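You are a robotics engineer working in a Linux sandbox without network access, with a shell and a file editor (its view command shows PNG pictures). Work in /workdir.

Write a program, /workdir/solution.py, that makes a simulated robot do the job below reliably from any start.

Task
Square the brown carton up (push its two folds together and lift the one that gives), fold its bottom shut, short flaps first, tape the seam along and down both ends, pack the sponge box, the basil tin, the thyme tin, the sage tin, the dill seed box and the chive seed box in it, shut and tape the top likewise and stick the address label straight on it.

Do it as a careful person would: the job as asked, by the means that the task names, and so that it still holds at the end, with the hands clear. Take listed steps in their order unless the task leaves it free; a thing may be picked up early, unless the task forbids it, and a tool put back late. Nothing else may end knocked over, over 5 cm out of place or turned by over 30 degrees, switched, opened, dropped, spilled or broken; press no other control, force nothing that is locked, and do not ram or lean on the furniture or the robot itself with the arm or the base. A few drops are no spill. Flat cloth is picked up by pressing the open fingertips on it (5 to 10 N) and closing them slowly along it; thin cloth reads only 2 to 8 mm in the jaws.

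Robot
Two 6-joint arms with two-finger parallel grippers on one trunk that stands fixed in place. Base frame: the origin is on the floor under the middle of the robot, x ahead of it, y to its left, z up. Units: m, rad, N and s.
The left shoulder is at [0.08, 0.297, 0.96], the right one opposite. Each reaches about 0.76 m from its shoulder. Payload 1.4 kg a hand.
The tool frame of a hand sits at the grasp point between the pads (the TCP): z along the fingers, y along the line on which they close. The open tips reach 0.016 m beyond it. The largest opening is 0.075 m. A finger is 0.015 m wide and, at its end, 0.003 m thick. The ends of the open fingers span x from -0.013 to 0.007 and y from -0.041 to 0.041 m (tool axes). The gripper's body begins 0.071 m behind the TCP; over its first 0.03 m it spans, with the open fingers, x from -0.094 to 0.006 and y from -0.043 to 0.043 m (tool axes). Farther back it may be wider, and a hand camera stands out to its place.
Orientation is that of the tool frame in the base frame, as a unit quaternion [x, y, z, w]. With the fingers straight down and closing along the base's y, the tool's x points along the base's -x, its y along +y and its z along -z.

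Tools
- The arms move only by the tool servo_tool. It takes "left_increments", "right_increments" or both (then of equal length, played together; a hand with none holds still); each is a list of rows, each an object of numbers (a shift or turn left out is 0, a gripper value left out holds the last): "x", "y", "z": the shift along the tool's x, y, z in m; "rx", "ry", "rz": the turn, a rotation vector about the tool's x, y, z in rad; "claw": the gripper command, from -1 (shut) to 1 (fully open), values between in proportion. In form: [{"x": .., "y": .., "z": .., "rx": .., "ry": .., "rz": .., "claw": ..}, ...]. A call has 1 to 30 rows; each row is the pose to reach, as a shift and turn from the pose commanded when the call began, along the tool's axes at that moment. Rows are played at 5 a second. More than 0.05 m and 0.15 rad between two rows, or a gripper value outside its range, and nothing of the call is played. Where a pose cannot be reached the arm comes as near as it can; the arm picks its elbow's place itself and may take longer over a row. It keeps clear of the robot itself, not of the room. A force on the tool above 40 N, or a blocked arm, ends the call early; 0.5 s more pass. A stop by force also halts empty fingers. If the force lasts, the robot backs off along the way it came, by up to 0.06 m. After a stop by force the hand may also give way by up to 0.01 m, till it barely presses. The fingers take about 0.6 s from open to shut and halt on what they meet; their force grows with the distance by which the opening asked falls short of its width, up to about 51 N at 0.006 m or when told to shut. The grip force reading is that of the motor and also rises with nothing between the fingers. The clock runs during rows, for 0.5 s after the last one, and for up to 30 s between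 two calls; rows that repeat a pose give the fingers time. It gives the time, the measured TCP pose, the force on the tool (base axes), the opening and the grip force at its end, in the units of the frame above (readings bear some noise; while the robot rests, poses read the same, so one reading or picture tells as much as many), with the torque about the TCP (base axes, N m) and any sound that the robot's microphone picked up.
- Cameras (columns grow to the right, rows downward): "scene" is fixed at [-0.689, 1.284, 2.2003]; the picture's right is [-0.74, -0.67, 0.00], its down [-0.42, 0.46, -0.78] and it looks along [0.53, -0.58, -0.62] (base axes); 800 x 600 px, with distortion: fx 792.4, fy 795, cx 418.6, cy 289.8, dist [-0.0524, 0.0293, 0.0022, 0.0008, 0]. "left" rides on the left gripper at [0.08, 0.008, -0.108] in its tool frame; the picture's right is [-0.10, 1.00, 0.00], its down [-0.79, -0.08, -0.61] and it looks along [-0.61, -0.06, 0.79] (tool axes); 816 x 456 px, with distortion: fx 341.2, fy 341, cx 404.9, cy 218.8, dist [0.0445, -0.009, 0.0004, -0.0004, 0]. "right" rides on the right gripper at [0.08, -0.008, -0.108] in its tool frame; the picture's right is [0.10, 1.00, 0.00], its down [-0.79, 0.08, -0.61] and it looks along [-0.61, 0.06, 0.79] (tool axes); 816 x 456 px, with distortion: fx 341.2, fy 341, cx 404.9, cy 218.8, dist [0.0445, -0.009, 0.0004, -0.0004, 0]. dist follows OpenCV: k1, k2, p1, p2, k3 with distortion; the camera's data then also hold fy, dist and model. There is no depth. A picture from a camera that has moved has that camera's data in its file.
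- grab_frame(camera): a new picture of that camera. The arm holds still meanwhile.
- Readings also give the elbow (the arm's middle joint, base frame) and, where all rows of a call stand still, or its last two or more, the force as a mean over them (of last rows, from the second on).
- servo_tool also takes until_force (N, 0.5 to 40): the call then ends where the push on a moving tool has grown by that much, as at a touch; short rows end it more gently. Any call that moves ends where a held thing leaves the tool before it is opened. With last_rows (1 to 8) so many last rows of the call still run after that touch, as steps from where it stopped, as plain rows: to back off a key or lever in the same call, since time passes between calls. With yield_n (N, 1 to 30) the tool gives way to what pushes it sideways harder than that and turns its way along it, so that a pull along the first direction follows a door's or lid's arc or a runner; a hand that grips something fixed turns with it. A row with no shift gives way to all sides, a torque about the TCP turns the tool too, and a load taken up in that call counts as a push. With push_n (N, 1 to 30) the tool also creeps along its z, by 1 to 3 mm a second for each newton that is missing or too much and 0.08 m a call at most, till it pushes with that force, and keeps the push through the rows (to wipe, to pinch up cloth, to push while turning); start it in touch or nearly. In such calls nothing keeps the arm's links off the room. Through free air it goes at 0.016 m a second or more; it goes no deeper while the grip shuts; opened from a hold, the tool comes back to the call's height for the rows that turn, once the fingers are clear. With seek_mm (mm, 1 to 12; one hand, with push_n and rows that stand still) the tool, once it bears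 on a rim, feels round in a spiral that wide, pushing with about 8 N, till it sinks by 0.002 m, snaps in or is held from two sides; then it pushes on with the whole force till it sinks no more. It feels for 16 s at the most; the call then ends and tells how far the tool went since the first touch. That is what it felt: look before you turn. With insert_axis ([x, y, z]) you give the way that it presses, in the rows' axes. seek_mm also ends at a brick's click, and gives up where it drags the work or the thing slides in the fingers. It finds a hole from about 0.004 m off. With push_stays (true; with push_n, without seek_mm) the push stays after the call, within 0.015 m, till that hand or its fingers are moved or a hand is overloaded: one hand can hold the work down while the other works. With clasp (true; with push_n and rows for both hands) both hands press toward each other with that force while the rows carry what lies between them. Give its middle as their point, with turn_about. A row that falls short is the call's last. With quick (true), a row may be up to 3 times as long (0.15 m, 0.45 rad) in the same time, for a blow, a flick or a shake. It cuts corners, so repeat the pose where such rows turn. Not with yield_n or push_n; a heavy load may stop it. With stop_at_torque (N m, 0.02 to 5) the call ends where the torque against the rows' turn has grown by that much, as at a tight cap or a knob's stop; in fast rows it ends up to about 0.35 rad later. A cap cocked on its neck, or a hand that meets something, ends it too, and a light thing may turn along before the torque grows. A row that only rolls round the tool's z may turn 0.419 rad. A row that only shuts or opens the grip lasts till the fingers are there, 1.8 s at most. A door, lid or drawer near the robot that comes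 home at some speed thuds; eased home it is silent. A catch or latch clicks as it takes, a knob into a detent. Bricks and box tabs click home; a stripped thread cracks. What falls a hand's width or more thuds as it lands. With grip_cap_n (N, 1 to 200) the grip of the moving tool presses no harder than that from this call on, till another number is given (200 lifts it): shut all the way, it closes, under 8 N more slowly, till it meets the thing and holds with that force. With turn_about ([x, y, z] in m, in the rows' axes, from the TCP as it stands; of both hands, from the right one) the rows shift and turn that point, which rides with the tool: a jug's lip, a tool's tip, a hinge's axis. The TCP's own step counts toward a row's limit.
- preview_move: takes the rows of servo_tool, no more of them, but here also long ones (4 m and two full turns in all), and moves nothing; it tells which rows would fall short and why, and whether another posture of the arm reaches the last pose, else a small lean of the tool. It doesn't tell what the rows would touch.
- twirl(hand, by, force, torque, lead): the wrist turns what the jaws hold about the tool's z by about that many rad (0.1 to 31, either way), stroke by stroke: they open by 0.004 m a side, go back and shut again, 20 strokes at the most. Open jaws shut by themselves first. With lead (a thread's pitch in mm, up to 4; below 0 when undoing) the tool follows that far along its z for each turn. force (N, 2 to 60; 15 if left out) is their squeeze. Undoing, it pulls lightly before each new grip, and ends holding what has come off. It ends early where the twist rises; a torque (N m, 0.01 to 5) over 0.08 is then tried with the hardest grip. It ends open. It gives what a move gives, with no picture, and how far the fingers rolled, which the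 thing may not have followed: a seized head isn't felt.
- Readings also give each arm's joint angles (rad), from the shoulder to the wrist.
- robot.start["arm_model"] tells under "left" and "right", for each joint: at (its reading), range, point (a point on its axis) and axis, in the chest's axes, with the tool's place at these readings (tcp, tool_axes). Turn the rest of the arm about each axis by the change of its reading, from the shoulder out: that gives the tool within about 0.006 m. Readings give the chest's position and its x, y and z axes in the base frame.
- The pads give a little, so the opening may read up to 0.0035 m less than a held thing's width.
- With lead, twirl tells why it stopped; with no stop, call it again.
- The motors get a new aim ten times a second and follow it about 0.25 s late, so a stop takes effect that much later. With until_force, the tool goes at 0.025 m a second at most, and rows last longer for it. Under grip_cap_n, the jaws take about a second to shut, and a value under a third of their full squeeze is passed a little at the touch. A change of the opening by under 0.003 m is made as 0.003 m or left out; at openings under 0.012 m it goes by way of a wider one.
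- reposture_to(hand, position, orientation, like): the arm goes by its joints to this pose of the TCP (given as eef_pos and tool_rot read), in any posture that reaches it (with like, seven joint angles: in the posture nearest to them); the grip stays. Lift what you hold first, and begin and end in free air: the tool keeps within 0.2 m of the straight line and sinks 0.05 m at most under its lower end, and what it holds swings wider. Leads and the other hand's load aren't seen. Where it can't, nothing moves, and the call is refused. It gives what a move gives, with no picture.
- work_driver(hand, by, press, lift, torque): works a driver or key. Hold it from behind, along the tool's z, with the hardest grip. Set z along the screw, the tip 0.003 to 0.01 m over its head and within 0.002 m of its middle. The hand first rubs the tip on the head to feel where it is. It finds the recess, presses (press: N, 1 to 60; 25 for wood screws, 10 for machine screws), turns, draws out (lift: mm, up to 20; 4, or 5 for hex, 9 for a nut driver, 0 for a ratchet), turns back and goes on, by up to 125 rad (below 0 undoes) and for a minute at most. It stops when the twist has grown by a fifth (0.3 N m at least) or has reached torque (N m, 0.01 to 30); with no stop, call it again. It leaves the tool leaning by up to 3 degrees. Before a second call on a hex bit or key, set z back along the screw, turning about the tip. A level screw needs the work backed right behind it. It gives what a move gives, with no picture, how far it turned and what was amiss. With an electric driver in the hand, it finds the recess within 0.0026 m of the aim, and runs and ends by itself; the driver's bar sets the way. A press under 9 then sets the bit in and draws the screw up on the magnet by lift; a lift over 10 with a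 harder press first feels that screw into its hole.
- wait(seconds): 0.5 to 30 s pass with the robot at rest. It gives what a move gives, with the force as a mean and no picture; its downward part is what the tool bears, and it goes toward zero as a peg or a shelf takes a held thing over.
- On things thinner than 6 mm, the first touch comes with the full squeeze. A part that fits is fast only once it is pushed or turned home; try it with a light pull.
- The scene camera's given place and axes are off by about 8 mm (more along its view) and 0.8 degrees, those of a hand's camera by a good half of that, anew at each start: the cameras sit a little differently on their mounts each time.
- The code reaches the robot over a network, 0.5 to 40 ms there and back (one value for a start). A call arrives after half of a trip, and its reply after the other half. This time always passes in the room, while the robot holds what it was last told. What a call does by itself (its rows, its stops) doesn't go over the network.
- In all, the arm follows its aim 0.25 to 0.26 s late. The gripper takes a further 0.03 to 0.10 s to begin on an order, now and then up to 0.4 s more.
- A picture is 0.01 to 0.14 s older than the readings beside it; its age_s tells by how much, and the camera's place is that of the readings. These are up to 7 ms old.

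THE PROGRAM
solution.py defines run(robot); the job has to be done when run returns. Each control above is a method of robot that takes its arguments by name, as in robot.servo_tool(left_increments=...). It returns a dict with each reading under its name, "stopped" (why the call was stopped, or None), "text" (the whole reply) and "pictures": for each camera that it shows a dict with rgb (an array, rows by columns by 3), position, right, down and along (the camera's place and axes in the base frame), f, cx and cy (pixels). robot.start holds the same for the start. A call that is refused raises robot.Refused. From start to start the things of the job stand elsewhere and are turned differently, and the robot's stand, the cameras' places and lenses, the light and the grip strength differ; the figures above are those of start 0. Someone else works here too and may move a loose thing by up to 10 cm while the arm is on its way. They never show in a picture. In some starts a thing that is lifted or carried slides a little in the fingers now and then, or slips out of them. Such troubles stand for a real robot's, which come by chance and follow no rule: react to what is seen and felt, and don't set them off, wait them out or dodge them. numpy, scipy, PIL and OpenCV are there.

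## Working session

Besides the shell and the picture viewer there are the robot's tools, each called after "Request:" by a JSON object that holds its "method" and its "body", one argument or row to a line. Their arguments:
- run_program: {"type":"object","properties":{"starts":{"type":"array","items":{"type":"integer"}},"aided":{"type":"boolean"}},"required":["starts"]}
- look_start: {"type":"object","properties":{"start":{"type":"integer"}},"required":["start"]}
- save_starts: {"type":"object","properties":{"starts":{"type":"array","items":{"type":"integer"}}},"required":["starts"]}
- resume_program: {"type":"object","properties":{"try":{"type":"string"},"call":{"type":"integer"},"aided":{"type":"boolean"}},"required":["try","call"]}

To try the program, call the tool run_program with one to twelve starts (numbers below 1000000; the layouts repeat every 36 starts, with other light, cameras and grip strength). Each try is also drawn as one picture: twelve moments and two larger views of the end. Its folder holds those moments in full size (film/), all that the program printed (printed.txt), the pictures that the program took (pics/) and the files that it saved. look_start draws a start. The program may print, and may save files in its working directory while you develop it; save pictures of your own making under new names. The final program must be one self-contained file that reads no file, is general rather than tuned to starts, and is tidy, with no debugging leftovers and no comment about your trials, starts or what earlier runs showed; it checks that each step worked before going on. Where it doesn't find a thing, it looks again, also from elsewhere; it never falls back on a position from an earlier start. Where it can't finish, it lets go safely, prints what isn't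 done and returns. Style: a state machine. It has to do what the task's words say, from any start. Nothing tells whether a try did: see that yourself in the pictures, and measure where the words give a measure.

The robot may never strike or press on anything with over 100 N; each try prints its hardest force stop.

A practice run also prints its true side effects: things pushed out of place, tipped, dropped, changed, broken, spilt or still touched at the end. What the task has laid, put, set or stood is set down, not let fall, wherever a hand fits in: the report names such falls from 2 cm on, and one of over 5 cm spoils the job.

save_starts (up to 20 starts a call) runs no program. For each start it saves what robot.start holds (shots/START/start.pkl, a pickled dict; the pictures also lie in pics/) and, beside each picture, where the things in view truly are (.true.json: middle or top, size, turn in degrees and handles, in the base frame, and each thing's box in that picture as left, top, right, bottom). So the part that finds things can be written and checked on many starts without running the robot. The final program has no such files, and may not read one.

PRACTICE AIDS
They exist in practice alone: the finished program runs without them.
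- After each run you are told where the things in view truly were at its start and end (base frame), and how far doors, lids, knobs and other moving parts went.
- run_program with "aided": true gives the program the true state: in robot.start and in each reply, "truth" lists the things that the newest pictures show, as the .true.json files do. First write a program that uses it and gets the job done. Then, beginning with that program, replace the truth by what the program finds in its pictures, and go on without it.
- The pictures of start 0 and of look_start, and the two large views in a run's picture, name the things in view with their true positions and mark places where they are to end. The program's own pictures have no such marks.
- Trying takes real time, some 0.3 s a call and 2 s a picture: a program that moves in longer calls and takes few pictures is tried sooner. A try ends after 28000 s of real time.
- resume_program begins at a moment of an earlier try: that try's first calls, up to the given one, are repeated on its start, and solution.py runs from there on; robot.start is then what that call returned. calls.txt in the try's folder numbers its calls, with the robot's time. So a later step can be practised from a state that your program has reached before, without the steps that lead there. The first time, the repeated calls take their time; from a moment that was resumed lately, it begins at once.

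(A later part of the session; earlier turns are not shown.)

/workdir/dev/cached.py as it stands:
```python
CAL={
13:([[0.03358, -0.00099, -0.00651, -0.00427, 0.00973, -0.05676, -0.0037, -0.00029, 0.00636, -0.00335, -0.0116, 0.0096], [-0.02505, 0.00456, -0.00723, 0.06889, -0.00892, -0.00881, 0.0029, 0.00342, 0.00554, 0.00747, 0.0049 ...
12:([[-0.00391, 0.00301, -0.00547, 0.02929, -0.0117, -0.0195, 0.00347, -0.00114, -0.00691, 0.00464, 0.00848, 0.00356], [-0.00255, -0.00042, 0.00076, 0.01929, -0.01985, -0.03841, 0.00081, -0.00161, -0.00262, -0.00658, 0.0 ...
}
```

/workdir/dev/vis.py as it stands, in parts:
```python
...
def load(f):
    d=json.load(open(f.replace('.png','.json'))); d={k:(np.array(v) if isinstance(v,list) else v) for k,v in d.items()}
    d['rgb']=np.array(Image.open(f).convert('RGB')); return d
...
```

```bash
cd /workdir; ls dev runs | head -100; wc -l dev/*.py
```

```text
dev:
ba.py
ba2.py
ba3.py
base0.py
cached.py
cal.py
cal12.pkl
cal13.pkl
e1.py
e2.py
e3.py
e4.py
e5.py
e6.py
e7.py
e8.py
gun.py
lib.py
mk.sh
mont.py
rr.sh
sm.py
sq.py
tools.py
vis.py

runs:
002_start3
003_start13
004_start12
004_start13
005_start13
006_start13
007_start13
008_start13
009_start13
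010_start13
011_start13
012_start13
013_start13
014_start13
015_start13
016_start13
017_start13
018_start13
019_start13
020_start13
021_start13
022_start13
023_start13
024_start13
025_start13
026_start13
027_start12
027_start13
   47 dev/ba.py
   34 dev/ba2.py
   32 dev/ba3.py
   35 dev/base0.py
    4 dev/cached.py
   80 dev/cal.py
   19 dev/e1.py
   20 dev/e2.py
   11 dev/e3.py
   20 dev/e4.py
   13 dev/e5.py
   19 dev/e6.py
   19 dev/e7.py
   14 dev/e8.py
   28 dev/gun.py
  147 dev/lib.py
   16 dev/mont.py
   21 dev/sm.py
   20 dev/sq.py
   24 dev/tools.py
   38 dev/vis.py
  661 total
```

```bash
cd /workdir; cat dev/lib.py dev/tools.py dev/mk.sh
```

```text
import numpy as np, time, cv2
from scipy.spatial.transform import Rotation as Rot
from scipy.linalg import block_diag
np.set_printoptions(precision=4, suppress=True, linewidth=200)
HANDS=('left','right')
SIDE={'left':-1.0,'right':1.0}
TABLE=0.74
def rv(v): return Rot.from_rotvec(v).as_matrix()
def logr(R): return Rot.from_matrix(R).as_rotvec()
def Rz(a): c,s=np.cos(a),np.sin(a); return np.array([[c,-s,0],[s,c,0],[0,0,1.]])
def Ry(a): c,s=np.cos(a),np.sin(a); return np.array([[c,0,s],[0,1.,0],[-s,0,c]])
def Rx(a): c,s=np.cos(a),np.sin(a); return np.array([[1.,0,0],[0,c,-s],[0,s,c]])
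DOWN=np.diag([-1.,1.,-1.])
rad=np.radians; deg=np.degrees
def V(*a): return np.array(a,float)
def unit(v): v=np.asarray(v,float); return v/np.linalg.norm(v)
def pose(p=(0,0,0),R=np.eye(3)):
    T=np.eye(4); T[:3,:3]=R; T[:3,3]=p; return T
def inv(T): return pose(-T[:3,:3].T@T[:3,3],T[:3,:3].T)
def apply(T,P): return np.asarray(P,float)@T[:3,:3].T+T[:3,3]
def shifted(T,d): return pose(T[:3,3]+d,T[:3,:3])
def blend(A,B,t): return pose(A[:3,3]+(B[:3,3]-A[:3,3])*t,A[:3,:3]@rv(logr(A[:3,:3].T@B[:3,:3])*t))
def aim(z,x):
    z=unit(z); x=unit(np.asarray(x,float)-z*np.dot(z,x)); return np.column_stack([x,np.cross(z,x),z])
LIM=np.array([[-2.58,3.02],[-1.536,2.06],[0.035,3.054],[-1.536,1.536],[0.035,3.107],[-2.06,2.06]])
TIP=V(0.044,0,0.1663)
def chain(h,q):
    s=SIDE[h]; A=Rz(s*q[0]); b=V(0.06,-0.3*s,0.96)
    sh=b+A@V(0.02,0,0); el=sh+A@Ry(q[1])@V(0,0,0.264); fa=el+A@Ry(q[1]+q[2])@V(-0.06,0,0.245)
    B=A@Ry(q[1]+q[2]+q[3]); w=fa+B@V(0,0,0.074); R=B@Rx(s*(q[4]-np.pi/2))@Rz(s*q[5])
    return [sh,el,fa,w],B,pose(w+R@TIP,R)
def fk(h,q): return chain(h,q)[2]
def ik(h,T):
    s=SIDE[h]; R=T[:3,:3]; w=T[:3,3]-R@TIP-V(0.06,-0.3*s,0.96)
    a=np.arctan2(w[1],w[0]); M=Rz(-a)@R
    b=np.arcsin(np.clip(-M[1,2],-1,1)); pitch=np.arctan2(M[0,2],M[2,2])
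    if pitch<-1: pitch+=2*np.pi
    roll=np.arctan2(M[1,0],M[1,1])
    r=np.hypot(w[0],w[1])-0.02-0.074*np.sin(pitch); z=w[2]-0.074*np.cos(pitch)
    l1,l2=0.264,np.hypot(0.06,0.245); d=np.hypot(r,z)
    bend=np.arccos(np.clip((d*d-l1*l1-l2*l2)/(2*l1*l2),-1,1))
    q2=np.arctan2(r,z)-np.arctan2(l2*np.sin(bend),l1+l2*np.cos(bend)); q3=bend+np.arctan2(0.06,0.245)
    q=V(s*a,q2,q3,pitch-q2-q3,s*b+np.pi/2,s*roll)
    margin=min((q-LIM[:,0]).min(),(LIM[:,1]-q).min(),(l1+l2-0.002-d)*10)
    return q,margin
def room(h,T): return ik(h,T)[1]
class Rig:
    def __init__(s,robot):
        s.robot=robot; s.r=robot.start; s.truth={}; s.shots=[]; s.note(s.r)
        s.x={h:np.zeros(12) for h in HANDS}; s.shift=np.zeros(3)
        s.cmd={h:s.at(h) for h in HANDS}
    def calibrated(s,x,shift=(0,0,0)):
        raw={h:s.told(h,s.cmd[h]) for h in HANDS}; s.x=dict(zip(HANDS,np.array(x))); s.shift=V(*shift)
        s.cmd={h:s.real(h,raw[h]) for h in HANDS}
    def real(s,h,T):
        q=ik(h,T)[0]; return shifted(fk(h,q+s.x[h][:6]+droop(h,q))@inv(fk(h,q))@T,s.shift)
    def told(s,h,T):
        G=T
        for _ in range(4): G=G@inv(s.real(h,G))@T
        return G
    def note(s,r):
        for t in r.get('truth') or []: s.truth[t['name']]=t
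    def take(s,r): s.r=r; s.note(r); return r
    def at(s,h): return s.real(h,s.read(h))
    def read(s,h): return pose(s.r[h+'_eef_pos'],Rot.from_quat(s.r[h+'_tool_rot']).as_matrix())
    def q(s,h): return np.delete(np.array(s.r[h+'_joint angles']),2)
    def force(s,h): return np.array(s.r[h+'_contact_force'])
    def width(s,h): return s.r[h+'_gripper_width']
    def pic(s,c):
        r=s.robot.grab_frame(camera=c); s.note(r); p=r['pictures'][c]
        if c in HANDS:
            C=s.at(c)@mount(c)@small(s.x[c][6:]); p=dict(p,position=C[:3,3],right=C[:3,0],down=C[:3,1],along=C[:3,2])
        p['hands']={h:(s.at(h),s.width(h)) for h in HANDS}; p['truth']=r.get('truth'); p['cam']=c; s.shots.append(p)
        import pickle; pickle.dump(p,open('shot%02d.pkl'%len(s.shots),'wb'))
        return p
    def play(s,rows,**k):
        """rows: list of {hand:(T,claw)}"""
        for a in range(0,len(rows),30):
            part=rows[a:a+30]; args={}
            for h in part[0]:
                C=inv(s.told(h,s.cmd[h])); out=[]
                for row in part:
                    D=C@s.told(h,row[h][0]); o=dict(zip(('x','y','z','rx','ry','rz'),map(float,[*D[:3,3],*logr(D[:3,:3])])))
                    if row[h][1] is not None: o['claw']=float(row[h][1])
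                    out.append(o)
                args[h+'_increments']=out
            r=s.take(s.robot.servo_tool(**args,**k))
            odd=[f'{x}: {r[x]}' for x in r if 'reach' in x or 'short' in x]
            if r['stopped'] or odd:
                print('  STOP',r['clock'],r['stopped'],odd)
                for h in part[0]: s.cmd[h]=s.at(h)
                return False
            for h in part[0]: s.cmd[h]=part[-1][h][0]
        return True
    def go(s,left=None,right=None,v=0.15,w=0.6,claw=None,dwell=0,joint=False,**k):
        tg={h:(t if isinstance(t,list) else [t]) for h,t in zip(HANDS,(left,right)) if t is not None}
        if not isinstance(claw,dict): claw={h:claw for h in tg}
        cur={h:s.cmd[h] for h in tg}; rows=[]
        for i in range(max(map(len,tg.values()))):
            nx={h:tg[h][min(i,len(tg[h])-1)] for h in tg}
            for h in tg:
                if room(h,s.told(h,nx[h]))<0: print('  UNREACHABLE',h,nx[h][:3,3],ik(h,nx[h]))
            n=1
            while True:
                seg=[]
                for j in range(n+1):
                    seg.append({h:(fk(h,ik(h,cur[h])[0]*(1-j/n)+ik(h,nx[h])[0]*j/n) if joint and 0<j<n else blend(cur[h],nx[h],j/n),claw.get(h)) for h in tg})
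                worst=max(max(np.linalg.norm(a[h][0][:3,3]-b[h][0][:3,3])/(v*0.2),np.linalg.norm(logr(a[h][0][:3,:3].T@b[h][0][:3,:3]))/(w*0.2)) for a,b in zip(seg,seg[1:]) for h in tg)
                if worst<=1.0001: break
                n=max(n+1,int(np.ceil(n*worst-1e-3)))
            rows+=seg[1:]; cur=nx
        return s.play(rows+[rows[-1]]*dwell,**k)
    def claw(s,h,c,n=3,**k): return s.play([{h:(s.cmd[h],c)}]*n,**k)
    def show(s,tag='',hands=HANDS):
        for h in hands:
            T=s.at(h); C=s.cmd[h]
            print(f"{tag} t={s.r['clock']} {h} p={T[:3,3]} err={np.round((T[:3,3]-C[:3,3])*1e3,1)} rot={np.round(deg(logr(T[:3,:3]@C[:3,:3].T)),1)} F={s.force(h)} w={s.width(h)} g={s.r[h+'_grasp_force']}", s.r.get('sound',''))
def mount(h):
    sg=SIDE[h]; return pose([0.08,-0.008*sg,-0.1077],aim([-0.609,0.059*sg,0.791],[0.097*sg,0.9953,0]))
def lookat(h,eye,target,up=V(0,0,1)):
    f=unit(V(*target)-V(*eye))
    return pose(eye,aim(f,np.cross(up,f)))@inv(mount(h))
def jacobian(h,q,point):
    (sh,el,fa,w),B,T=chain(h,q); s=SIDE[h]
    axes=[(V(0.06,-0.3*s,0),V(0,0,s)),(sh,B[:,1]),(el,B[:,1]),(fa,B[:,1]),(w,s*B[:,0]),(w,s*T[:3,2])]
    return np.array([np.r_[np.cross(a,point-o),a] for o,a in axes]).T
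STIFF=V(350,350,300,11,10.5,11)
def loaded(h,T,F,point=(0,0,0.012)):
    q=ik(h,T)[0]; return fk(h,q+jacobian(h,q,apply(T,point))[:3].T@F/STIFF)@inv(fk(h,q))@T
def grid(*axes): return np.array(np.meshgrid(*axes)).reshape(len(axes),-1).T
def ring(c,u,v,r): a=np.arange(8)*np.pi/4; return c+r*(np.outer(np.cos(a),u)+np.outer(np.sin(a),v))
def hand_points(width):
    t=np.linspace(0,1,6)[:,None]
    corners=[((x0,s*(width/2+d0),0.016),(x1,s*(width/2+d1),-0.056)) for s in (-1,1) for x0,x1 in ((0.007,0.007),(-0.004,-0.045),(-0.014,-0.096)) for d0,d1 in ((0,0),(0.003,0.028))]
    fingers=np.concatenate([V(*a)*(1-t)+V(*b)*t for a,b in corners])
    plate=grid([-0.094,-0.044,0.006],[-0.058,0,0.058],[-0.062,-0.088])
    motor=np.concatenate([ring(V(-0.044,0,z),(1,0,0),(0,1,0),0.031) for z in (-0.11,-0.15,-0.195)])
    camera=np.r_[grid([0.07,0.108],[-0.024,0.024],[-0.1,-0.14]),grid([0.02,0.045],[-0.01,0.01],[-0.123])]
    return np.r_[fingers,plate,motor,camera]
def body(h,T,width=0.0):
    (sh,el,fa,w),B,_=chain(h,ik(h,T)[0]); d=unit(fa-el)
    wrist=[ring(w+B[:,0]*k,B[:,1],B[:,2],0.031) for k in (-0.06,-0.095)]
    arm=[ring(el+(fa-el)*t,B[:,1],np.cross(d,B[:,1]),0.042) for t in (0,0.25,0.5,0.75,1,1.12)]
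    return np.concatenate([apply(T,hand_points(width)),*wrist,*arm])
def outside(P,B,half):
    """distance of points from a box with pose B"""
    d=np.abs(apply(inv(B),P))-half; return np.linalg.norm(np.maximum(d,0),axis=1)+np.minimum(d.max(1),0)
import pickle,glob
def state(g,tag=''):
    t=g.r.get('truth') or []; d={x['name']:x for x in t}
    o=' '.join(n.replace('brown carton ','').replace(' flap','').replace('bottom','B').replace(' top','T').replace(' B','B')+'=%.0f'%x['now'] for n,x in sorted(d.items()) if 'now' in x)
    c=d.get('brown carton'); print(tag,o,(c['centre'],c['yaw'],c['tilt']) if c else '')
def carton_frame(g):
    t=g.truth['brown carton']; return pose([*t['centre'][:2],TABLE],Rz(rad(t['yaw']+90)))
def tip(C,p,R,off=(0,0,0.016)):
    """tool pose whose point `off` is at p, both in frame C"""
    return C@pose(p,R)@pose(-V(*off))
def begin(robot,start=13):
    g=Rig(robot); g.calibrated(*CAL[start]); g.mem={}; g.calls=0
    if robot.start['clock']>0:
        for f in sorted(glob.glob(f'/workdir/runs/*_start{start}/marks.pkl'),reverse=True):
            m=[x for x in pickle.load(open(f,'rb')) if abs(x['clock']-robot.start['clock'])<0.45 and np.allclose(x['pos'],robot.start['right_eef_pos'],atol=2e-3)]
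            if m: g.cmd=m[-1]['cmd']; g.mem=m[-1]['mem']; g.truth={**m[-1]['truth'],**g.truth}; print('resumed',f,m[-1]['tag']); break
        else: raise SystemExit('no mark')
    g.marks=[]
    return g
def mark(g,tag):
    g.marks.append(pickle.loads(pickle.dumps(dict(tag=tag,clock=g.r['clock'],pos=g.r['right_eef_pos'],cmd=g.cmd,mem=g.mem,truth=g.truth)))); pickle.dump(g.marks,open('marks.pkl','wb')); print('MARK',tag,g.r['clock'])
def view(h,eye,tg,low=0.80):
    c=[lookat(h,eye,tg,up=rv(unit(V(*tg)-V(*eye))*a)@V(0.01,0.01,1)) for a in np.arange(0,6.28,0.1)]
    return max(c,key=lambda T:min(room(h,T),0.15)+min(T[2,3],1.2)*3)
#!/bin/bash
cd /workdir; cat dev/lib.py dev/cal.py dev/cached.py "$@" > solution.py
```

```bash
cd /workdir; cat dev/gun.py dev/e7.py dev/sq.py dev/e6.py
```

```text
ROLLER=V(0.141,-0.050,0); GUN_MASS_AT=V(0.035,0,-0.005); GUN_WEIGHT=V(0,0,2.9)
GR=pose((-0.068,-0.017,0.0),Ry(-0.55)@DOWN)
GL=pose((-0.1,-0.017,0.0),aim(V(0,0,1),V(1,0,0)))
PASS=pose((0.40,0.005,1.23),aim((0.22,-0.93,0.28),(0.94,0.13,-0.32)))
def back(T,d): return T@pose((0,0,-d))
def carry(h,G,H): return loaded(h,G@H,GUN_WEIGHT,apply(inv(H),GUN_MASS_AT))
def inhand(g,h,tag):
    t=[x for x in g.r['truth'] if x['name']=='green tape gun']
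    if not t: g.pic('scene'); t=[x for x in g.shots[-1]['truth'] if x['name']=='green tape gun']
    if not t: print(tag,'not seen'); return
    t=t[0]; G=g.at(h)@inv(GR if h=='right' else GL)
    print(tag,h,'centre',(apply(inv(G),t['centre'])*1e3).round(1),'handle',(apply(inv(G),t['handles'][0])*1e3).round(1),'tilt',t['tilt'],round(deg(np.arccos(G[2,2])),1),g.width(h))
def take_gun(g,G):
    T=G@GR
    g.go(right=shifted(T,V(-0.01,0,0.1)),joint=True,claw={'right':0.4}); g.go(right=[shifted(T,V(-0.01,0,0.04)),T],v=0.05,dwell=1)
    g.claw('right',-1,5); inhand(g,'right','grip')
    g.go(right=[carry('right',shifted(G,V(0,0,z)),GR) for z in (0.01,0.15)],v=0.1)
    g.go(right=carry('right',PASS,GR),left=back(PASS@GL,0.09),joint=True,claw={'left':0.6},v=0.2)
    G=g.at('right')@inv(GR)
    g.go(left=G@GL,v=0.06,dwell=1); g.claw('left',-1,5)
    g.go(left=carry('left',G,GL),right=G@GR); g.claw('right',0.6,4)
    g.go(right=back(G@GR,0.09),v=0.1)
def gunpose(g,C,p,a,F=(0,0,0)):
    """roller centre at p (frame C); travel -Y; a = lean of the handle toward travel"""
    R=Rz(np.pi)@Rx(-a)@np.column_stack([(0,0,-1),(0,-1,0),(-1,0,0)]); H=g.mem.get('GL',GL)
    G=C@pose(p,R)@pose(-ROLLER); T=G@H
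    return carry('left',G,H)@inv(T)@loaded('left',T,C[:3,:3]@V(*F),apply(inv(H),ROLLER))
def roller(g,C): return apply(inv(C)@g.at('left')@inv(g.mem.get('GL',GL)),ROLLER)
def run(robot):
    g=begin(robot); C=pose((0.42,0.0,TABLE),Rz(rad(-15)))
    g.go(left=pose((0.3,0.35,1.0),DOWN),joint=True)
    take_gun(g,pose((0.407,-0.313,0.778)))
    P=lambda y,z,a=0.2,F=(0,0,0):gunpose(g,C,(0,y,z),a,F)
    R=tip(C,(0.03,-0.10,0.009),Rz(0.75)@Ry(-0.1)@DOWN)
    g.go(right=shifted(R,V(0,-0.05,0.2)),joint=True,claw=-1,v=0.2)
    g.go(left=P(0.12,0.1),joint=True,v=0.2); inhand(g,'left','down'); g.mem['C']=C
    g.go(right=shifted(R,V(0,0,0.02))); g.go(right=loaded('right',R,V(0,0,-8)),v=0.06)
    g.go(left=P(0.12,0.04),v=0.06); mark(g,'over')
    def rep(t):
        print(t,(roller(g,C)*1e3).round(1),g.force('left'),g.r.get('sound',''),[x['name'] for x in g.r['truth'] if 'tape' in x['name']],g.truth['brown carton']['centre'])
    for z,f in ((0.024,0),(0.021,3),(0.021,8)):
        g.go(left=P(0.12,z,F=(0,0,-f)),v=0.03,dwell=2); rep(f)
    g.pic('right')
    for y in (0.1,0.07,0.04):
        g.go(left=P(y,0.021,F=(0,-1,-8)),v=0.04,dwell=2); rep(y)
    mark(g,'rolled'); g.pic('right')
    g.go(left=P(0.02,0.05,F=(0,-1,0)),v=0.04,dwell=2); rep('up'); mark(g,'up'); g.pic('right'); g.pic('scene')
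RL=Ry(-0.15)@DOWN
def square0(g):
    C=carton_frame(g)
    def fold(y,z,F,t,h): return loaded(h,tip(C,(-0.01,y,z),Rx(t)@RL),C[:3,:3]@V(*F))
    R=lambda y,z,f=0,t=0.5:fold(y,z,(0,f,0),t,'right')
    L=lambda y,z,f=0,t=0.5:fold(y,z,(0,-f,0),-t,'left')
    g.go(left=L(0.14,0.1),right=R(-0.275,0.1,0,0),joint=True,claw=-1)
    g.go(left=L(0.14,0.003),right=R(-0.275,0.004,0,0),v=0.08)
    g.go(right=R(-0.245,0.004,1,0),v=0.03); g.go(right=R(-0.255,0.004,0,0.4),v=0.03)
    C=carton_frame(g)
    zl,zr=0.002,0.007
    g.go(left=L(0.117,zl),right=R(-0.267,zr),v=0.03,dwell=1)
    g.go(left=L(0.112,zl,4),right=R(-0.262,zr,4),v=0.03,dwell=1)
    g.go(left=L(0.112,zl,12),right=R(-0.262,zr+0.008,12),v=0.03,dwell=2)
    def arc(a,f):
        a=rad(a); s=0; c=V(0,-0.11-0.152*np.cos(a),0.002+0.152*np.sin(a)); d=unit(V(0,0.112,0.002)-c)
        return fold(0.112+s,zl,-d*f,-0.5,'left'),fold(c[1]+s,c[2],d*f,0.5+0.1*a,'right')
    P=[arc(a,f) for a,f in ((9,17),(15,18),(25,17),(35,14),(45,10),(55,7),(65,5),(75,3))]
    g.go(left=[p[0] for p in P],right=[p[1] for p in P],v=0.04,dwell=2)
    g.mem['C']=C; state(g); mark(g,'75')
def run(robot):
    g=begin(robot); C=g.mem['C']
    def fold(y,z,F,t,h): return loaded(h,tip(C,(-0.01,y,z),Rx(t)@RL),C[:3,:3]@V(*F))
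    def arc(a,F,dy=0):
        a=rad(a); c=V(0,-0.11-0.152*np.cos(a),0.002+0.152*np.sin(a))
        return fold(c[1]+dy,c[2],(0,*F),0.63,'right')
    def rep(tag):
        c=g.truth['brown carton']; print(tag,[t['now'] for t in g.r['truth'] if t['name'].endswith('wall')][:1],g.force('right'),(apply(inv(C)@g.at('right'),(0,0,0.016))*1e3).round(1),c['centre'],c['yaw'],c['tilt'])
    s=-0.12
    g.go(left=fold(0.112+s,0.003,(0,-3,0),-0.5,'left'),right=arc(75,(3,-1),s),v=0.05); rep('shift')
    g.go(right=arc(88,(3,-3),s),v=0.04); rep(88)
    g.go(right=arc(88,(3,-10),s),v=0.04); rep(88)
    g.go(left=[fold(0.15+s,0.03,(0,0,0),-0.5,'left'),fold(0.26,0.2,(0,0,0),-0.5,'left')],v=0.1); rep('left off')
    for a,F in ((100,(2,-9)),(112,(1,-7)),(125,(0,-5)),(140,(0,-4)),(150,(0,-3))):
        g.go(right=arc(a,F,s),v=0.05); rep(a)
    g.pic('scene'); g.pic('right')
    for a in (135,120,105,90,75):
        g.go(right=shifted(arc(a,(0,0),s),V(0,-0.003,0.005)),v=0.06); rep(a)
    g.go(right=shifted(g.cmd['right'],V(0,-0.08,0.05))); g.pic('scene'); state(g); mark(g,'over')
```

```bash
cd /workdir; cat dev/cal.py dev/cached.py dev/vis.py dev/sm.py dev/e8.py; python3 -c "
import json;print(json.dumps(json.load(open('shots/13/pics/000_scene.true.json')),indent=0)[:100])"; ls shots/13 shots/13/pics; cat shots/13/pics/000_scene.true.json | tr -d ' \n' | head -c 6000
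```

```text
# ---------------------------------------------------------------- calibration
def gravity_torques(h,q):
    (sh,el,fa,w),B,T=chain(h,q); s=SIDE[h]
    across=B[:,1]; palm=w+T[:3,:3]@V(0.005,0,0.07)
    loads=[((sh+el)/2,1.4,1),((el+fa)/2,1.0,2),((fa+w)/2,0.45,3),(w,0.4,4),(palm,0.75,5)]
    axes=[(sh,V(0,0,0)),(sh,across),(el,across),(fa,across),(w,s*B[:,0]),(w,s*T[:3,2])]
    return np.array([sum(np.cross(c-o,V(0,0,-9.81*m))@a for c,m,k in loads if k>=j) for j,(o,a) in enumerate(axes)])
GIVE=rad(V(0,0.03,0.03,0.3,0.3,0)); PLAY=rad(V(0,0.05,0.1,0.15,0.15,0.15))
def droop(h,q):
    t=gravity_torques(h,q); return GIVE*t+PLAY*np.tanh(t/0.05)
def normalised(pic,uv):
    K=np.array([[pic['f'],0,pic['cx']],[0,pic['fy'],pic['cy']],[0,0,1]])
    return cv2.undistortPoints(np.array(uv,float).reshape(-1,1,2),K,np.array(pic['dist'])).reshape(-1,2)
def find_tracks(shots):
    sift=cv2.SIFT_create(nfeatures=2500,contrastThreshold=0.012)
    grey=[cv2.cvtColor(s['pic']['rgb'],cv2.COLOR_RGB2GRAY) for s in shots]
    free={}
    for h in HANDS:
        a=np.array([g for g,s in zip(grey,shots) if s['hand']==h])
        m=(np.percentile(a,80,axis=0)<0.55*np.median(a)+15).astype('uint8'); m[420:]=1
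        free[h]=cv2.resize(1-cv2.dilate(m,np.ones((11,11))),None,fx=2,fy=2,interpolation=cv2.INTER_NEAREST)
    spots,marks=[],[]
    for g,s in zip(grey,shots):
        g=cv2.resize(np.clip(g*(120/np.median(g)),0,255).astype('uint8'),None,fx=2,fy=2,interpolation=cv2.INTER_CUBIC)
        k,d=sift.detectAndCompute(g,free[s['hand']])
        spots.append(normalised(s['pic'],np.array([x.pt for x in k])/2-0.375)); marks.append(np.sqrt(d/d.sum(1,keepdims=True)))
    root={}
    def find(a):
        while root.setdefault(a,a)!=a: a=root[a]
        return a
    for i in range(len(shots)):
        for j in range(i):
            S=marks[i]@marks[j].T; best=S.argmax(1); rows=np.arange(len(S)); top=S[rows,best]
            mutual=S.argmax(0)[best]==rows; S[rows,best]=0
            good=np.flatnonzero(mutual&(1-top<0.6*(1-S.max(1))))
            if len(good)<15: continue
            _,ok=cv2.findEssentialMat(spots[i][good],spots[j][best[good]],np.eye(3),cv2.RANSAC,0.999,0.8/341)
            if ok is None or ok.sum()<12: continue
            for a in good[ok.ravel()>0]: root[find((i,a))]=find((j,best[a]))
    groups={}
    for a in list(root): groups.setdefault(find(a),[]).append(a)
    return [[(i,*spots[i][k]) for i,k in g] for g in groups.values() if len({i for i,_ in g})==len(g)>=3]
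PRIOR=np.r_[rad([1.2,0.4,0.5,2.5,1.5,1.5]),[0.003,0.003,0.004],rad([0.6,0.6,0.6])]
JITTER=np.r_[[0.0005]*3,rad([0.08]*3)]
def small(x): return pose(x[:3],rv(x[3:]))
def camera_pose(h,q,x): return fk(h,q+x[:6]+droop(h,q))@mount(h)@small(x[6:])
def adjust(shots,tracks,verbose=False):
    n=len(shots); arm=[HANDS.index(s['hand']) for s in shots]
    x=np.zeros((2,12)); jit=np.zeros((n,6))
    def cameras(): return np.array([camera_pose(s['hand'],s['q'],x[a])@small(j) for s,a,j in zip(shots,arm,jit)])
    C=cameras(); X=[]; obs=[]
    for t in tracks:
        t=np.array(t); i=t[:,0].astype(int)
        d=np.einsum('nij,nj->ni',C[i,:3,:3],np.c_[t[:,1:],np.ones(len(t))]); d/=np.linalg.norm(d,axis=1)[:,None]
        Q=np.eye(3)-d[:,:,None]*d[:,None,:]
        if np.linalg.eigvalsh(Q.sum(0))[0]<0.02: continue
        p=np.linalg.solve(Q.sum(0),np.einsum('nij,nj->i',Q,C[i,:3,3]))
        if 0.2<p[0]<1.2 and 0.6<p[2]<1.3 and (((p-C[i,:3,3])*d).sum(1)>0.1).all():
            obs+=[(k,len(X),u,v) for k,u,v in t]; X.append(p)
    obs=np.array(obs); X=np.array(X); I,J,U=obs[:,0].astype(int),obs[:,1].astype(int),obs[:,2:]
    sigma=np.r_[PRIOR,PRIOR,np.tile(JITTER,n)]; px=0.5/341
    for it in range(25):
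        C=cameras(); c=np.einsum('nji,nj->ni',C[I,:3,:3],X[J]-C[I,:3,3]); c[:,2]=np.maximum(c[:,2],0.05)
        r=(c[:,:2]/c[:,2:]-U)/px; size=np.linalg.norm(r,axis=1); w=1/(1+(size/max(1.2,60*0.7**it))**2)
        D=np.zeros((len(c),2,3)); D[:,0,0]=D[:,1,1]=1/c[:,2]; D[:,:,2]=-c[:,:2]/c[:,2:]**2; D/=px
        Jc=np.concatenate([-D,np.cross(D,c[:,None,:])],axis=2); Jp=D@C[I,:3,:3].transpose(0,2,1)
        Hp=np.zeros((len(X),3,3))+np.eye(3)*10; gp=np.zeros((len(X),3)); Hc=np.zeros((n,6,6)); gc=np.zeros((n,6)); E=np.zeros((len(X),n,6,3))
        Wc=(Jc*w[:,None,None]).transpose(0,2,1); Wp=(Jp*w[:,None,None]).transpose(0,2,1)
        np.add.at(Hp,J,Wp@Jp); np.add.at(gp,J,(Wp@r[:,:,None])[...,0]); np.add.at(Hc,I,Wc@Jc); np.add.at(gc,I,(Wc@r[:,:,None])[...,0]); E[J,I]=Wc@Jp
        E=E.reshape(len(X),n*6,3); Hi=np.linalg.inv(Hp); EH=E@Hi
        H=block_diag(*Hc)-np.tensordot(EH,E,([0,2],[0,2])); g=gc.ravel()-np.einsum('pij,pj->i',EH,gp)
        M=np.c_[np.zeros((n*6,24)),np.eye(n*6)]
        for k,(s,a) in enumerate(zip(shots,arm)):
            back=inv(camera_pose(s['hand'],s['q'],x[a]))
            for m in range(12):
                d=back@camera_pose(s['hand'],s['q'],x[a]+np.eye(12)[m]*1e-5); M[k*6:k*6+6,a*12+m]=np.r_[d[:3,3],logr(d[:3,:3])]/1e-5
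        A=M.T@H@M+np.diag(sigma**-2.); step=-np.linalg.solve(A,M.T@g+np.r_[x.ravel(),jit.ravel()]/sigma**2)
        x+=step[:24].reshape(2,12); jit+=step[24:].reshape(n,6)
        X-=np.einsum('pij,pj->pi',Hi,gp+np.einsum('pji,j->pi',E,M@step))
    return x,dict(X=X,C=cameras(),jit=jit,cov=np.linalg.inv(A)[:24,:24],px=np.median(size)*0.5,count=np.bincount(I,w>0.5,n))
CAL={
13:([[0.03358, -0.00099, -0.00651, -0.00427, 0.00973, -0.05676, -0.0037, -0.00029, 0.00636, -0.00335, -0.0116, 0.0096], [-0.02505, 0.00456, -0.00723, 0.06889, -0.00892, -0.00881, 0.0029, 0.00342, 0.00554, 0.00747, 0.00491, -0.00377]],(-0.001, 0.009, 0.0015)),
12:([[-0.00391, 0.00301, -0.00547, 0.02929, -0.0117, -0.0195, 0.00347, -0.00114, -0.00691, 0.00464, 0.00848, 0.00356], [-0.00255, -0.00042, 0.00076, 0.01929, -0.01985, -0.03841, 0.00081, -0.00161, -0.00262, -0.00658, 0.00511, -0.00524]],(0.007, 0.001, 0.002)),
}
import json,numpy as np,cv2
from PIL import Image
def load(f):
    d=json.load(open(f.replace('.png','.json'))); d={k:(np.array(v) if isinstance(v,list) else v) for k,v in d.items()}
    d['rgb']=np.array(Image.open(f).convert('RGB')); return d
def proj(p,P):
    R=np.array([p['right'],p['down'],p['along']]); c=(np.asarray(P)-p['position'])@R.T
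    x,y=c[...,0]/c[...,2],c[...,1]/c[...,2]; k1,k2,p1,p2,k3=p['dist']; r=x*x+y*y; g=1+k1*r+k2*r*r+k3*r**3
    return np.stack([p['cx']+p['f']*(x*g+2*p1*x*y+p2*(r+2*x*x)),p['cy']+p['fy']*(y*g+p1*(r+2*y*y)+2*p2*x*y)],-1)
def ray(p,uv):
    K=np.array([[p['f'],0,p['cx']],[0,p['fy'],p['cy']],[0,0,1]])
    n=cv2.undistortPoints(np.array(uv,float).reshape(-1,1,2),K,p['dist']).reshape(-1,2)
    return np.c_[n,np.ones(len(n))]@np.array([p['right'],p['down'],p['along']])
def onz(p,uv,z):
    d=ray(p,uv); return p['position']+d*((z-p['position'][2])/d[:,2])[:,None]
def ortho(p,c,z,half=(0.16,0.1),res=0.0004,yaw=0,grid=0.02,gam=0.6):
    a=np.arange(half[0],-half[0],-res); b=np.arange(half[1],-half[1],-res); A,B=np.meshgrid(a,b,indexing='ij')
    P=np.stack([c[0]+A*np.cos(yaw)-B*np.sin(yaw),c[1]+A*np.sin(yaw)+B*np.cos(yaw),A*0+z],-1)
    uv=proj(p,P).astype('f4'); im=cv2.remap(p['rgb'],uv[...,0],uv[...,1],cv2.INTER_CUBIC)
    im=((im/255.)**gam*255).astype('uint8').copy()
    if grid:
      for g in np.arange(-20,21)*grid:
        i=int(round((half[0]-g)/res)); j=int(round((half[1]-g)/res))
        if 0<=i<len(a): im[i,::3]=(0,255,255); cv2.putText(im,'%d'%round(g*1e3),(2,i),0,0.35,(255,255,255))
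        if 0<=j<len(b): im[::3,j]=(0,255,255); cv2.putText(im,'%d'%round(g*1e3),(j,10),0,0.35,(255,255,255))
    return im
import pickle
def shot(run,k): return pickle.load(open(f'/workdir/runs/{run}/shot{k:02d}.pkl','rb'))
def plane(p,O,A,B,ra,rb,res=0.0005,grid=0.02,gam=0.5):
    """columns along A (ra), rows along B (rb)"""
    a=np.arange(*ra,res); b=np.arange(*rb,res); Bb,Aa=np.meshgrid(b,a,indexing='ij')
    uv=proj(p,O+Aa[...,None]*A+Bb[...,None]*B).astype('f4'); im=cv2.remap(p['rgb'],uv[...,0],uv[...,1],cv2.INTER_CUBIC)
    im=((im/255.)**gam*255).astype('uint8').copy()
    for g in (np.arange(-30,31)*grid if grid else []):
        i=int(round((g-rb[0])/res)); j=int(round((g-ra[0])/res))
        if 0<=i<len(b): im[i,::4]=(0,255,255); cv2.putText(im,'%d'%round(g*1e3),(2,i),0,0.35,(255,255,0))
        if 0<=j<len(a): im[::4,j]=(0,255,255); cv2.putText(im,'%d'%round(g*1e3),(j,10),0,0.35,(255,255,0))
    return im
import sys; sys.path.insert(0,'/workdir/dev')
from vis import *
import glob,argparse
from PIL import ImageDraw
a=argparse.ArgumentParser(); a.add_argument('run'); a.add_argument('ks',nargs='*',type=int); a.add_argument('-c',type=int,default=2); a.add_argument('-s',type=float,default=1.0); a.add_argument('-g',type=float,default=0.7); a.add_argument('-crop',type=int,nargs=4)
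a=a.parse_args()
a.run='' if a.run=='.' else a.run
run=sorted(glob.glob(f'/workdir/runs/{a.run}*'))[-1].split('/')[-1]
ks=a.ks or sorted(int(f.split('shot')[-1][:-4]) for f in glob.glob(f'/workdir/runs/{run}/shot*.pkl'))
import os; os.path.exists('/tmp/m.png') and os.remove('/tmp/m.png')
ims=[]
for k in ks:
    p=shot(run,k); im=Image.fromarray((255*(p['rgb']/255.)**a.g).astype('uint8'))
    if p['cam']!='scene':
        if p['down'][2]>0: im=im.rotate(180)
    elif a.crop: im=im.crop(a.crop); im=im.resize((int(im.width*456/im.height),456),Image.BICUBIC)
    else: im=im.resize((608,456),Image.LANCZOS)
    im=im.resize((int(im.width*a.s),int(im.height*a.s)),Image.LANCZOS); ImageDraw.Draw(im).text((3,3),f"{k} {p['cam']} {p.get('tag','')}",fill=(255,255,0)); ims.append(im)
w=max(i.width for i in ims); h=max(i.height for i in ims); W=Image.new('RGB',(w*a.c,h*((len(ims)+a.c-1)//a.c)))
for i,im in enumerate(ims): W.paste(im,((i%a.c)*w,(i//a.c)*h))
W.save('/tmp/m.png')
def run(robot):
    global GR
    st=13 if abs(robot.start['truth'][0]['centre'][0]-0.397)<0.002 else 12
    g=begin(robot,st)
    g.go(left=pose((0.3,0.35,1.0),DOWN),right=pose((0.35,-0.3,0.95),DOWN),joint=True); g.pic('right')
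    t=g.truth['green tape gun']; G0=pose(t['centre'],Rz(rad(t['yaw']))); print(t)
    for gx,gz,b in ((-0.068,-0.008,0.55),(-0.068,0,0.55),(-0.085,-0.008,0.55),(-0.085,0,0.55),(-0.068,-0.008,0.55),(-0.1,-0.008,0.4),(-0.06,-0.008,0.7),(-0.068,0.008,0.55),(-0.068,-0.008,0.55),(-0.115,-0.008,0.2)):
        t=g.truth['green tape gun']; G=pose(t['centre'],Rz(rad(t['yaw'])))
        GR=pose((gx,-0.019,gz),Ry(-b)@DOWN); T=G@GR
        g.go(right=shifted(T,V(-0.01,0,0.07)),joint=True,claw={'right':0.4}); g.go(right=[shifted(T,V(-0.01,0,0.04)),T],v=0.05,dwell=1)
        g.claw('right',-1,5)
        g.go(right=[carry('right',shifted(G,V(0,0,z)),GR) for z in (0.01,0.13,0.15)],v=0.1); print(gx,gz,b,g.truth['green tape gun']['tilt'],g.r['right_grasp_force'],g.r['right_wrist_torque'])
        g.go(right=[carry('right',shifted(G0,V(0,0,0.01)),GR),G0@GR],v=0.06); g.claw('right',0.4,4)
        g.go(right=shifted(g.cmd['right'],V(-0.01,0,0.07)))
{
"time_s": 0.0,
"things": [
{
"name": "brown carton",
"centre": [
0.397,
0.074,
0.742
],
"size": [

shots/13:
pics
start.pkl

shots/13/pics:
000_left.json
000_left.png
000_left.true.json
000_right.json
000_right.png
000_right.true.json
000_scene.json
000_scene.png
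000_scene.true.json
{"time_s":0.0,"things":[{"name":"browncarton","centre":[0.397,0.074,0.742],"size":[0.22,0.101,0.004],"yaw":-80.0,"tilt":0,"foot_top_z":[0.74,0.743]},{"name":"spongebox","centre":[0.458,0.271,0.77],"size":[0.08,0.052,0.042],"yaw":175.0,"tilt":0,"foot_top_z":[0.749,0.791],"box":[294,163,346,215]},{"name":"browncartoninside","top":[0.353,0.067,0.818],"size":[0.208,0.138],"yaw":-80.0},{"name":"basiltin","centre":[0.385,0.453,0.765],"size":[0.05,0.05,0.032],"yaw":164.0,"tilt":0,"foot_top_z":[0.749,0.781],"box":[215,140,243,169]},{"name":"thymetin","centre":[0.373,0.366,0.765],"size":[0.05,0.05,0.032],"yaw":172.0,"tilt":0,"foot_top_z":[0.749,0.781],"box":[241,172,269,202]},{"name":"sagetin","centre":[0.361,0.279,0.765],"size":[0.05,0.05,0.032],"yaw":-180.0,"tilt":0,"foot_top_z":[0.749,0.781],"box":[267,206,295,237]},{"name":"dillseedbox","centre":[0.482,0.442,0.761],"size":[0.06,0.042,0.024],"yaw":169.0,"tilt":0,"foot_top_z":[0.749,0.773],"box":[259,110,290,147]},{"name":"chiveseedbox","centre":[0.471,0.36,0.761],"size":[0.06,0.042,0.024],"yaw":172.0,"tilt":0,"foot_top_z":[0.749,0.773],"box":[275,140,313,177]},{"name":"addresslabel","centre":[0.402,-0.449,0.824],"size":[0.076,0.114,0.0],"yaw":-90.0,"tilt":0,"foot_top_z":[0.823,0.825],"box":[556,436,635,519]},{"name":"browncartonfrontbottomflap","centre":[0.309,0.059,0.742],"handles":[[0.274,0.089,0.742]],"moves":"turns","axis":[-0.17,0.99,0.0],"pivot":[0.347,0.066,0.742],"now":0.0,"shut_open":[90.0,0.0],"box":[285,304,339,343]},{"name":"browncartonleftbottomflap","centre":[0.307,0.094,0.748],"handles":[[0.282,0.066,0.749]],"moves":"turns","axis":[0.17,-0.99,0.03],"pivot":[0.345,0.101,0.748],"now":0.0,"shut_open":[90.0,0.0],"box":[286,272,339,340]},{"name":"browncartonbackbottomflap","centre":[0.334,-0.089,0.751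],"handles":[[0.311,-0.129,0.751]],"moves":"turns","axis":[0.17,-0.99,0.0],"pivot":[0.372,-0.082,0.751],"now":0.0,"shut_open":[90.0,0.0],"box":[378,323,471,416]},{"name":"goodsboard","centre":[0.423,0.359,0.744],"size":[0.19,0.27,0.009],"yaw":172.0,"tilt":0,"foot_top_z":[0.74,0.749],"box":[199,103,349,257]},{"name":"browncartonleftwall","centre":[0.391,0.109,0.748],"moves":"turns","axis":[-0.99,-0.17,0.0],"pivot":[0.403,0.035,0.749],"now":2.0,"shut_open":[90.0,0.0],"box":[309,256,402,305]},{"name":"browncartonbackwall","centre":[0.422,-0.074,0.751],"moves":"turns","axis":[-0.99,-0.17,0.0],"pivot":[0.44,-0.182,0.749],"now":178.0,"shut_open":[90.0,0.0],"box":[382,273,504,384]},{"name":"browncartonlefttopflap","centre":[0.474,0.123,0.748],"handles":[[0.504,0.128,0.748]],"moves":"turns","axis":[-0.17,0.99,-0.03],"pivot":[0.437,0.117,0.748],"now":0.0,"shut_open":[90.0,0.0],"box":[372,210,425,273]}]}
```

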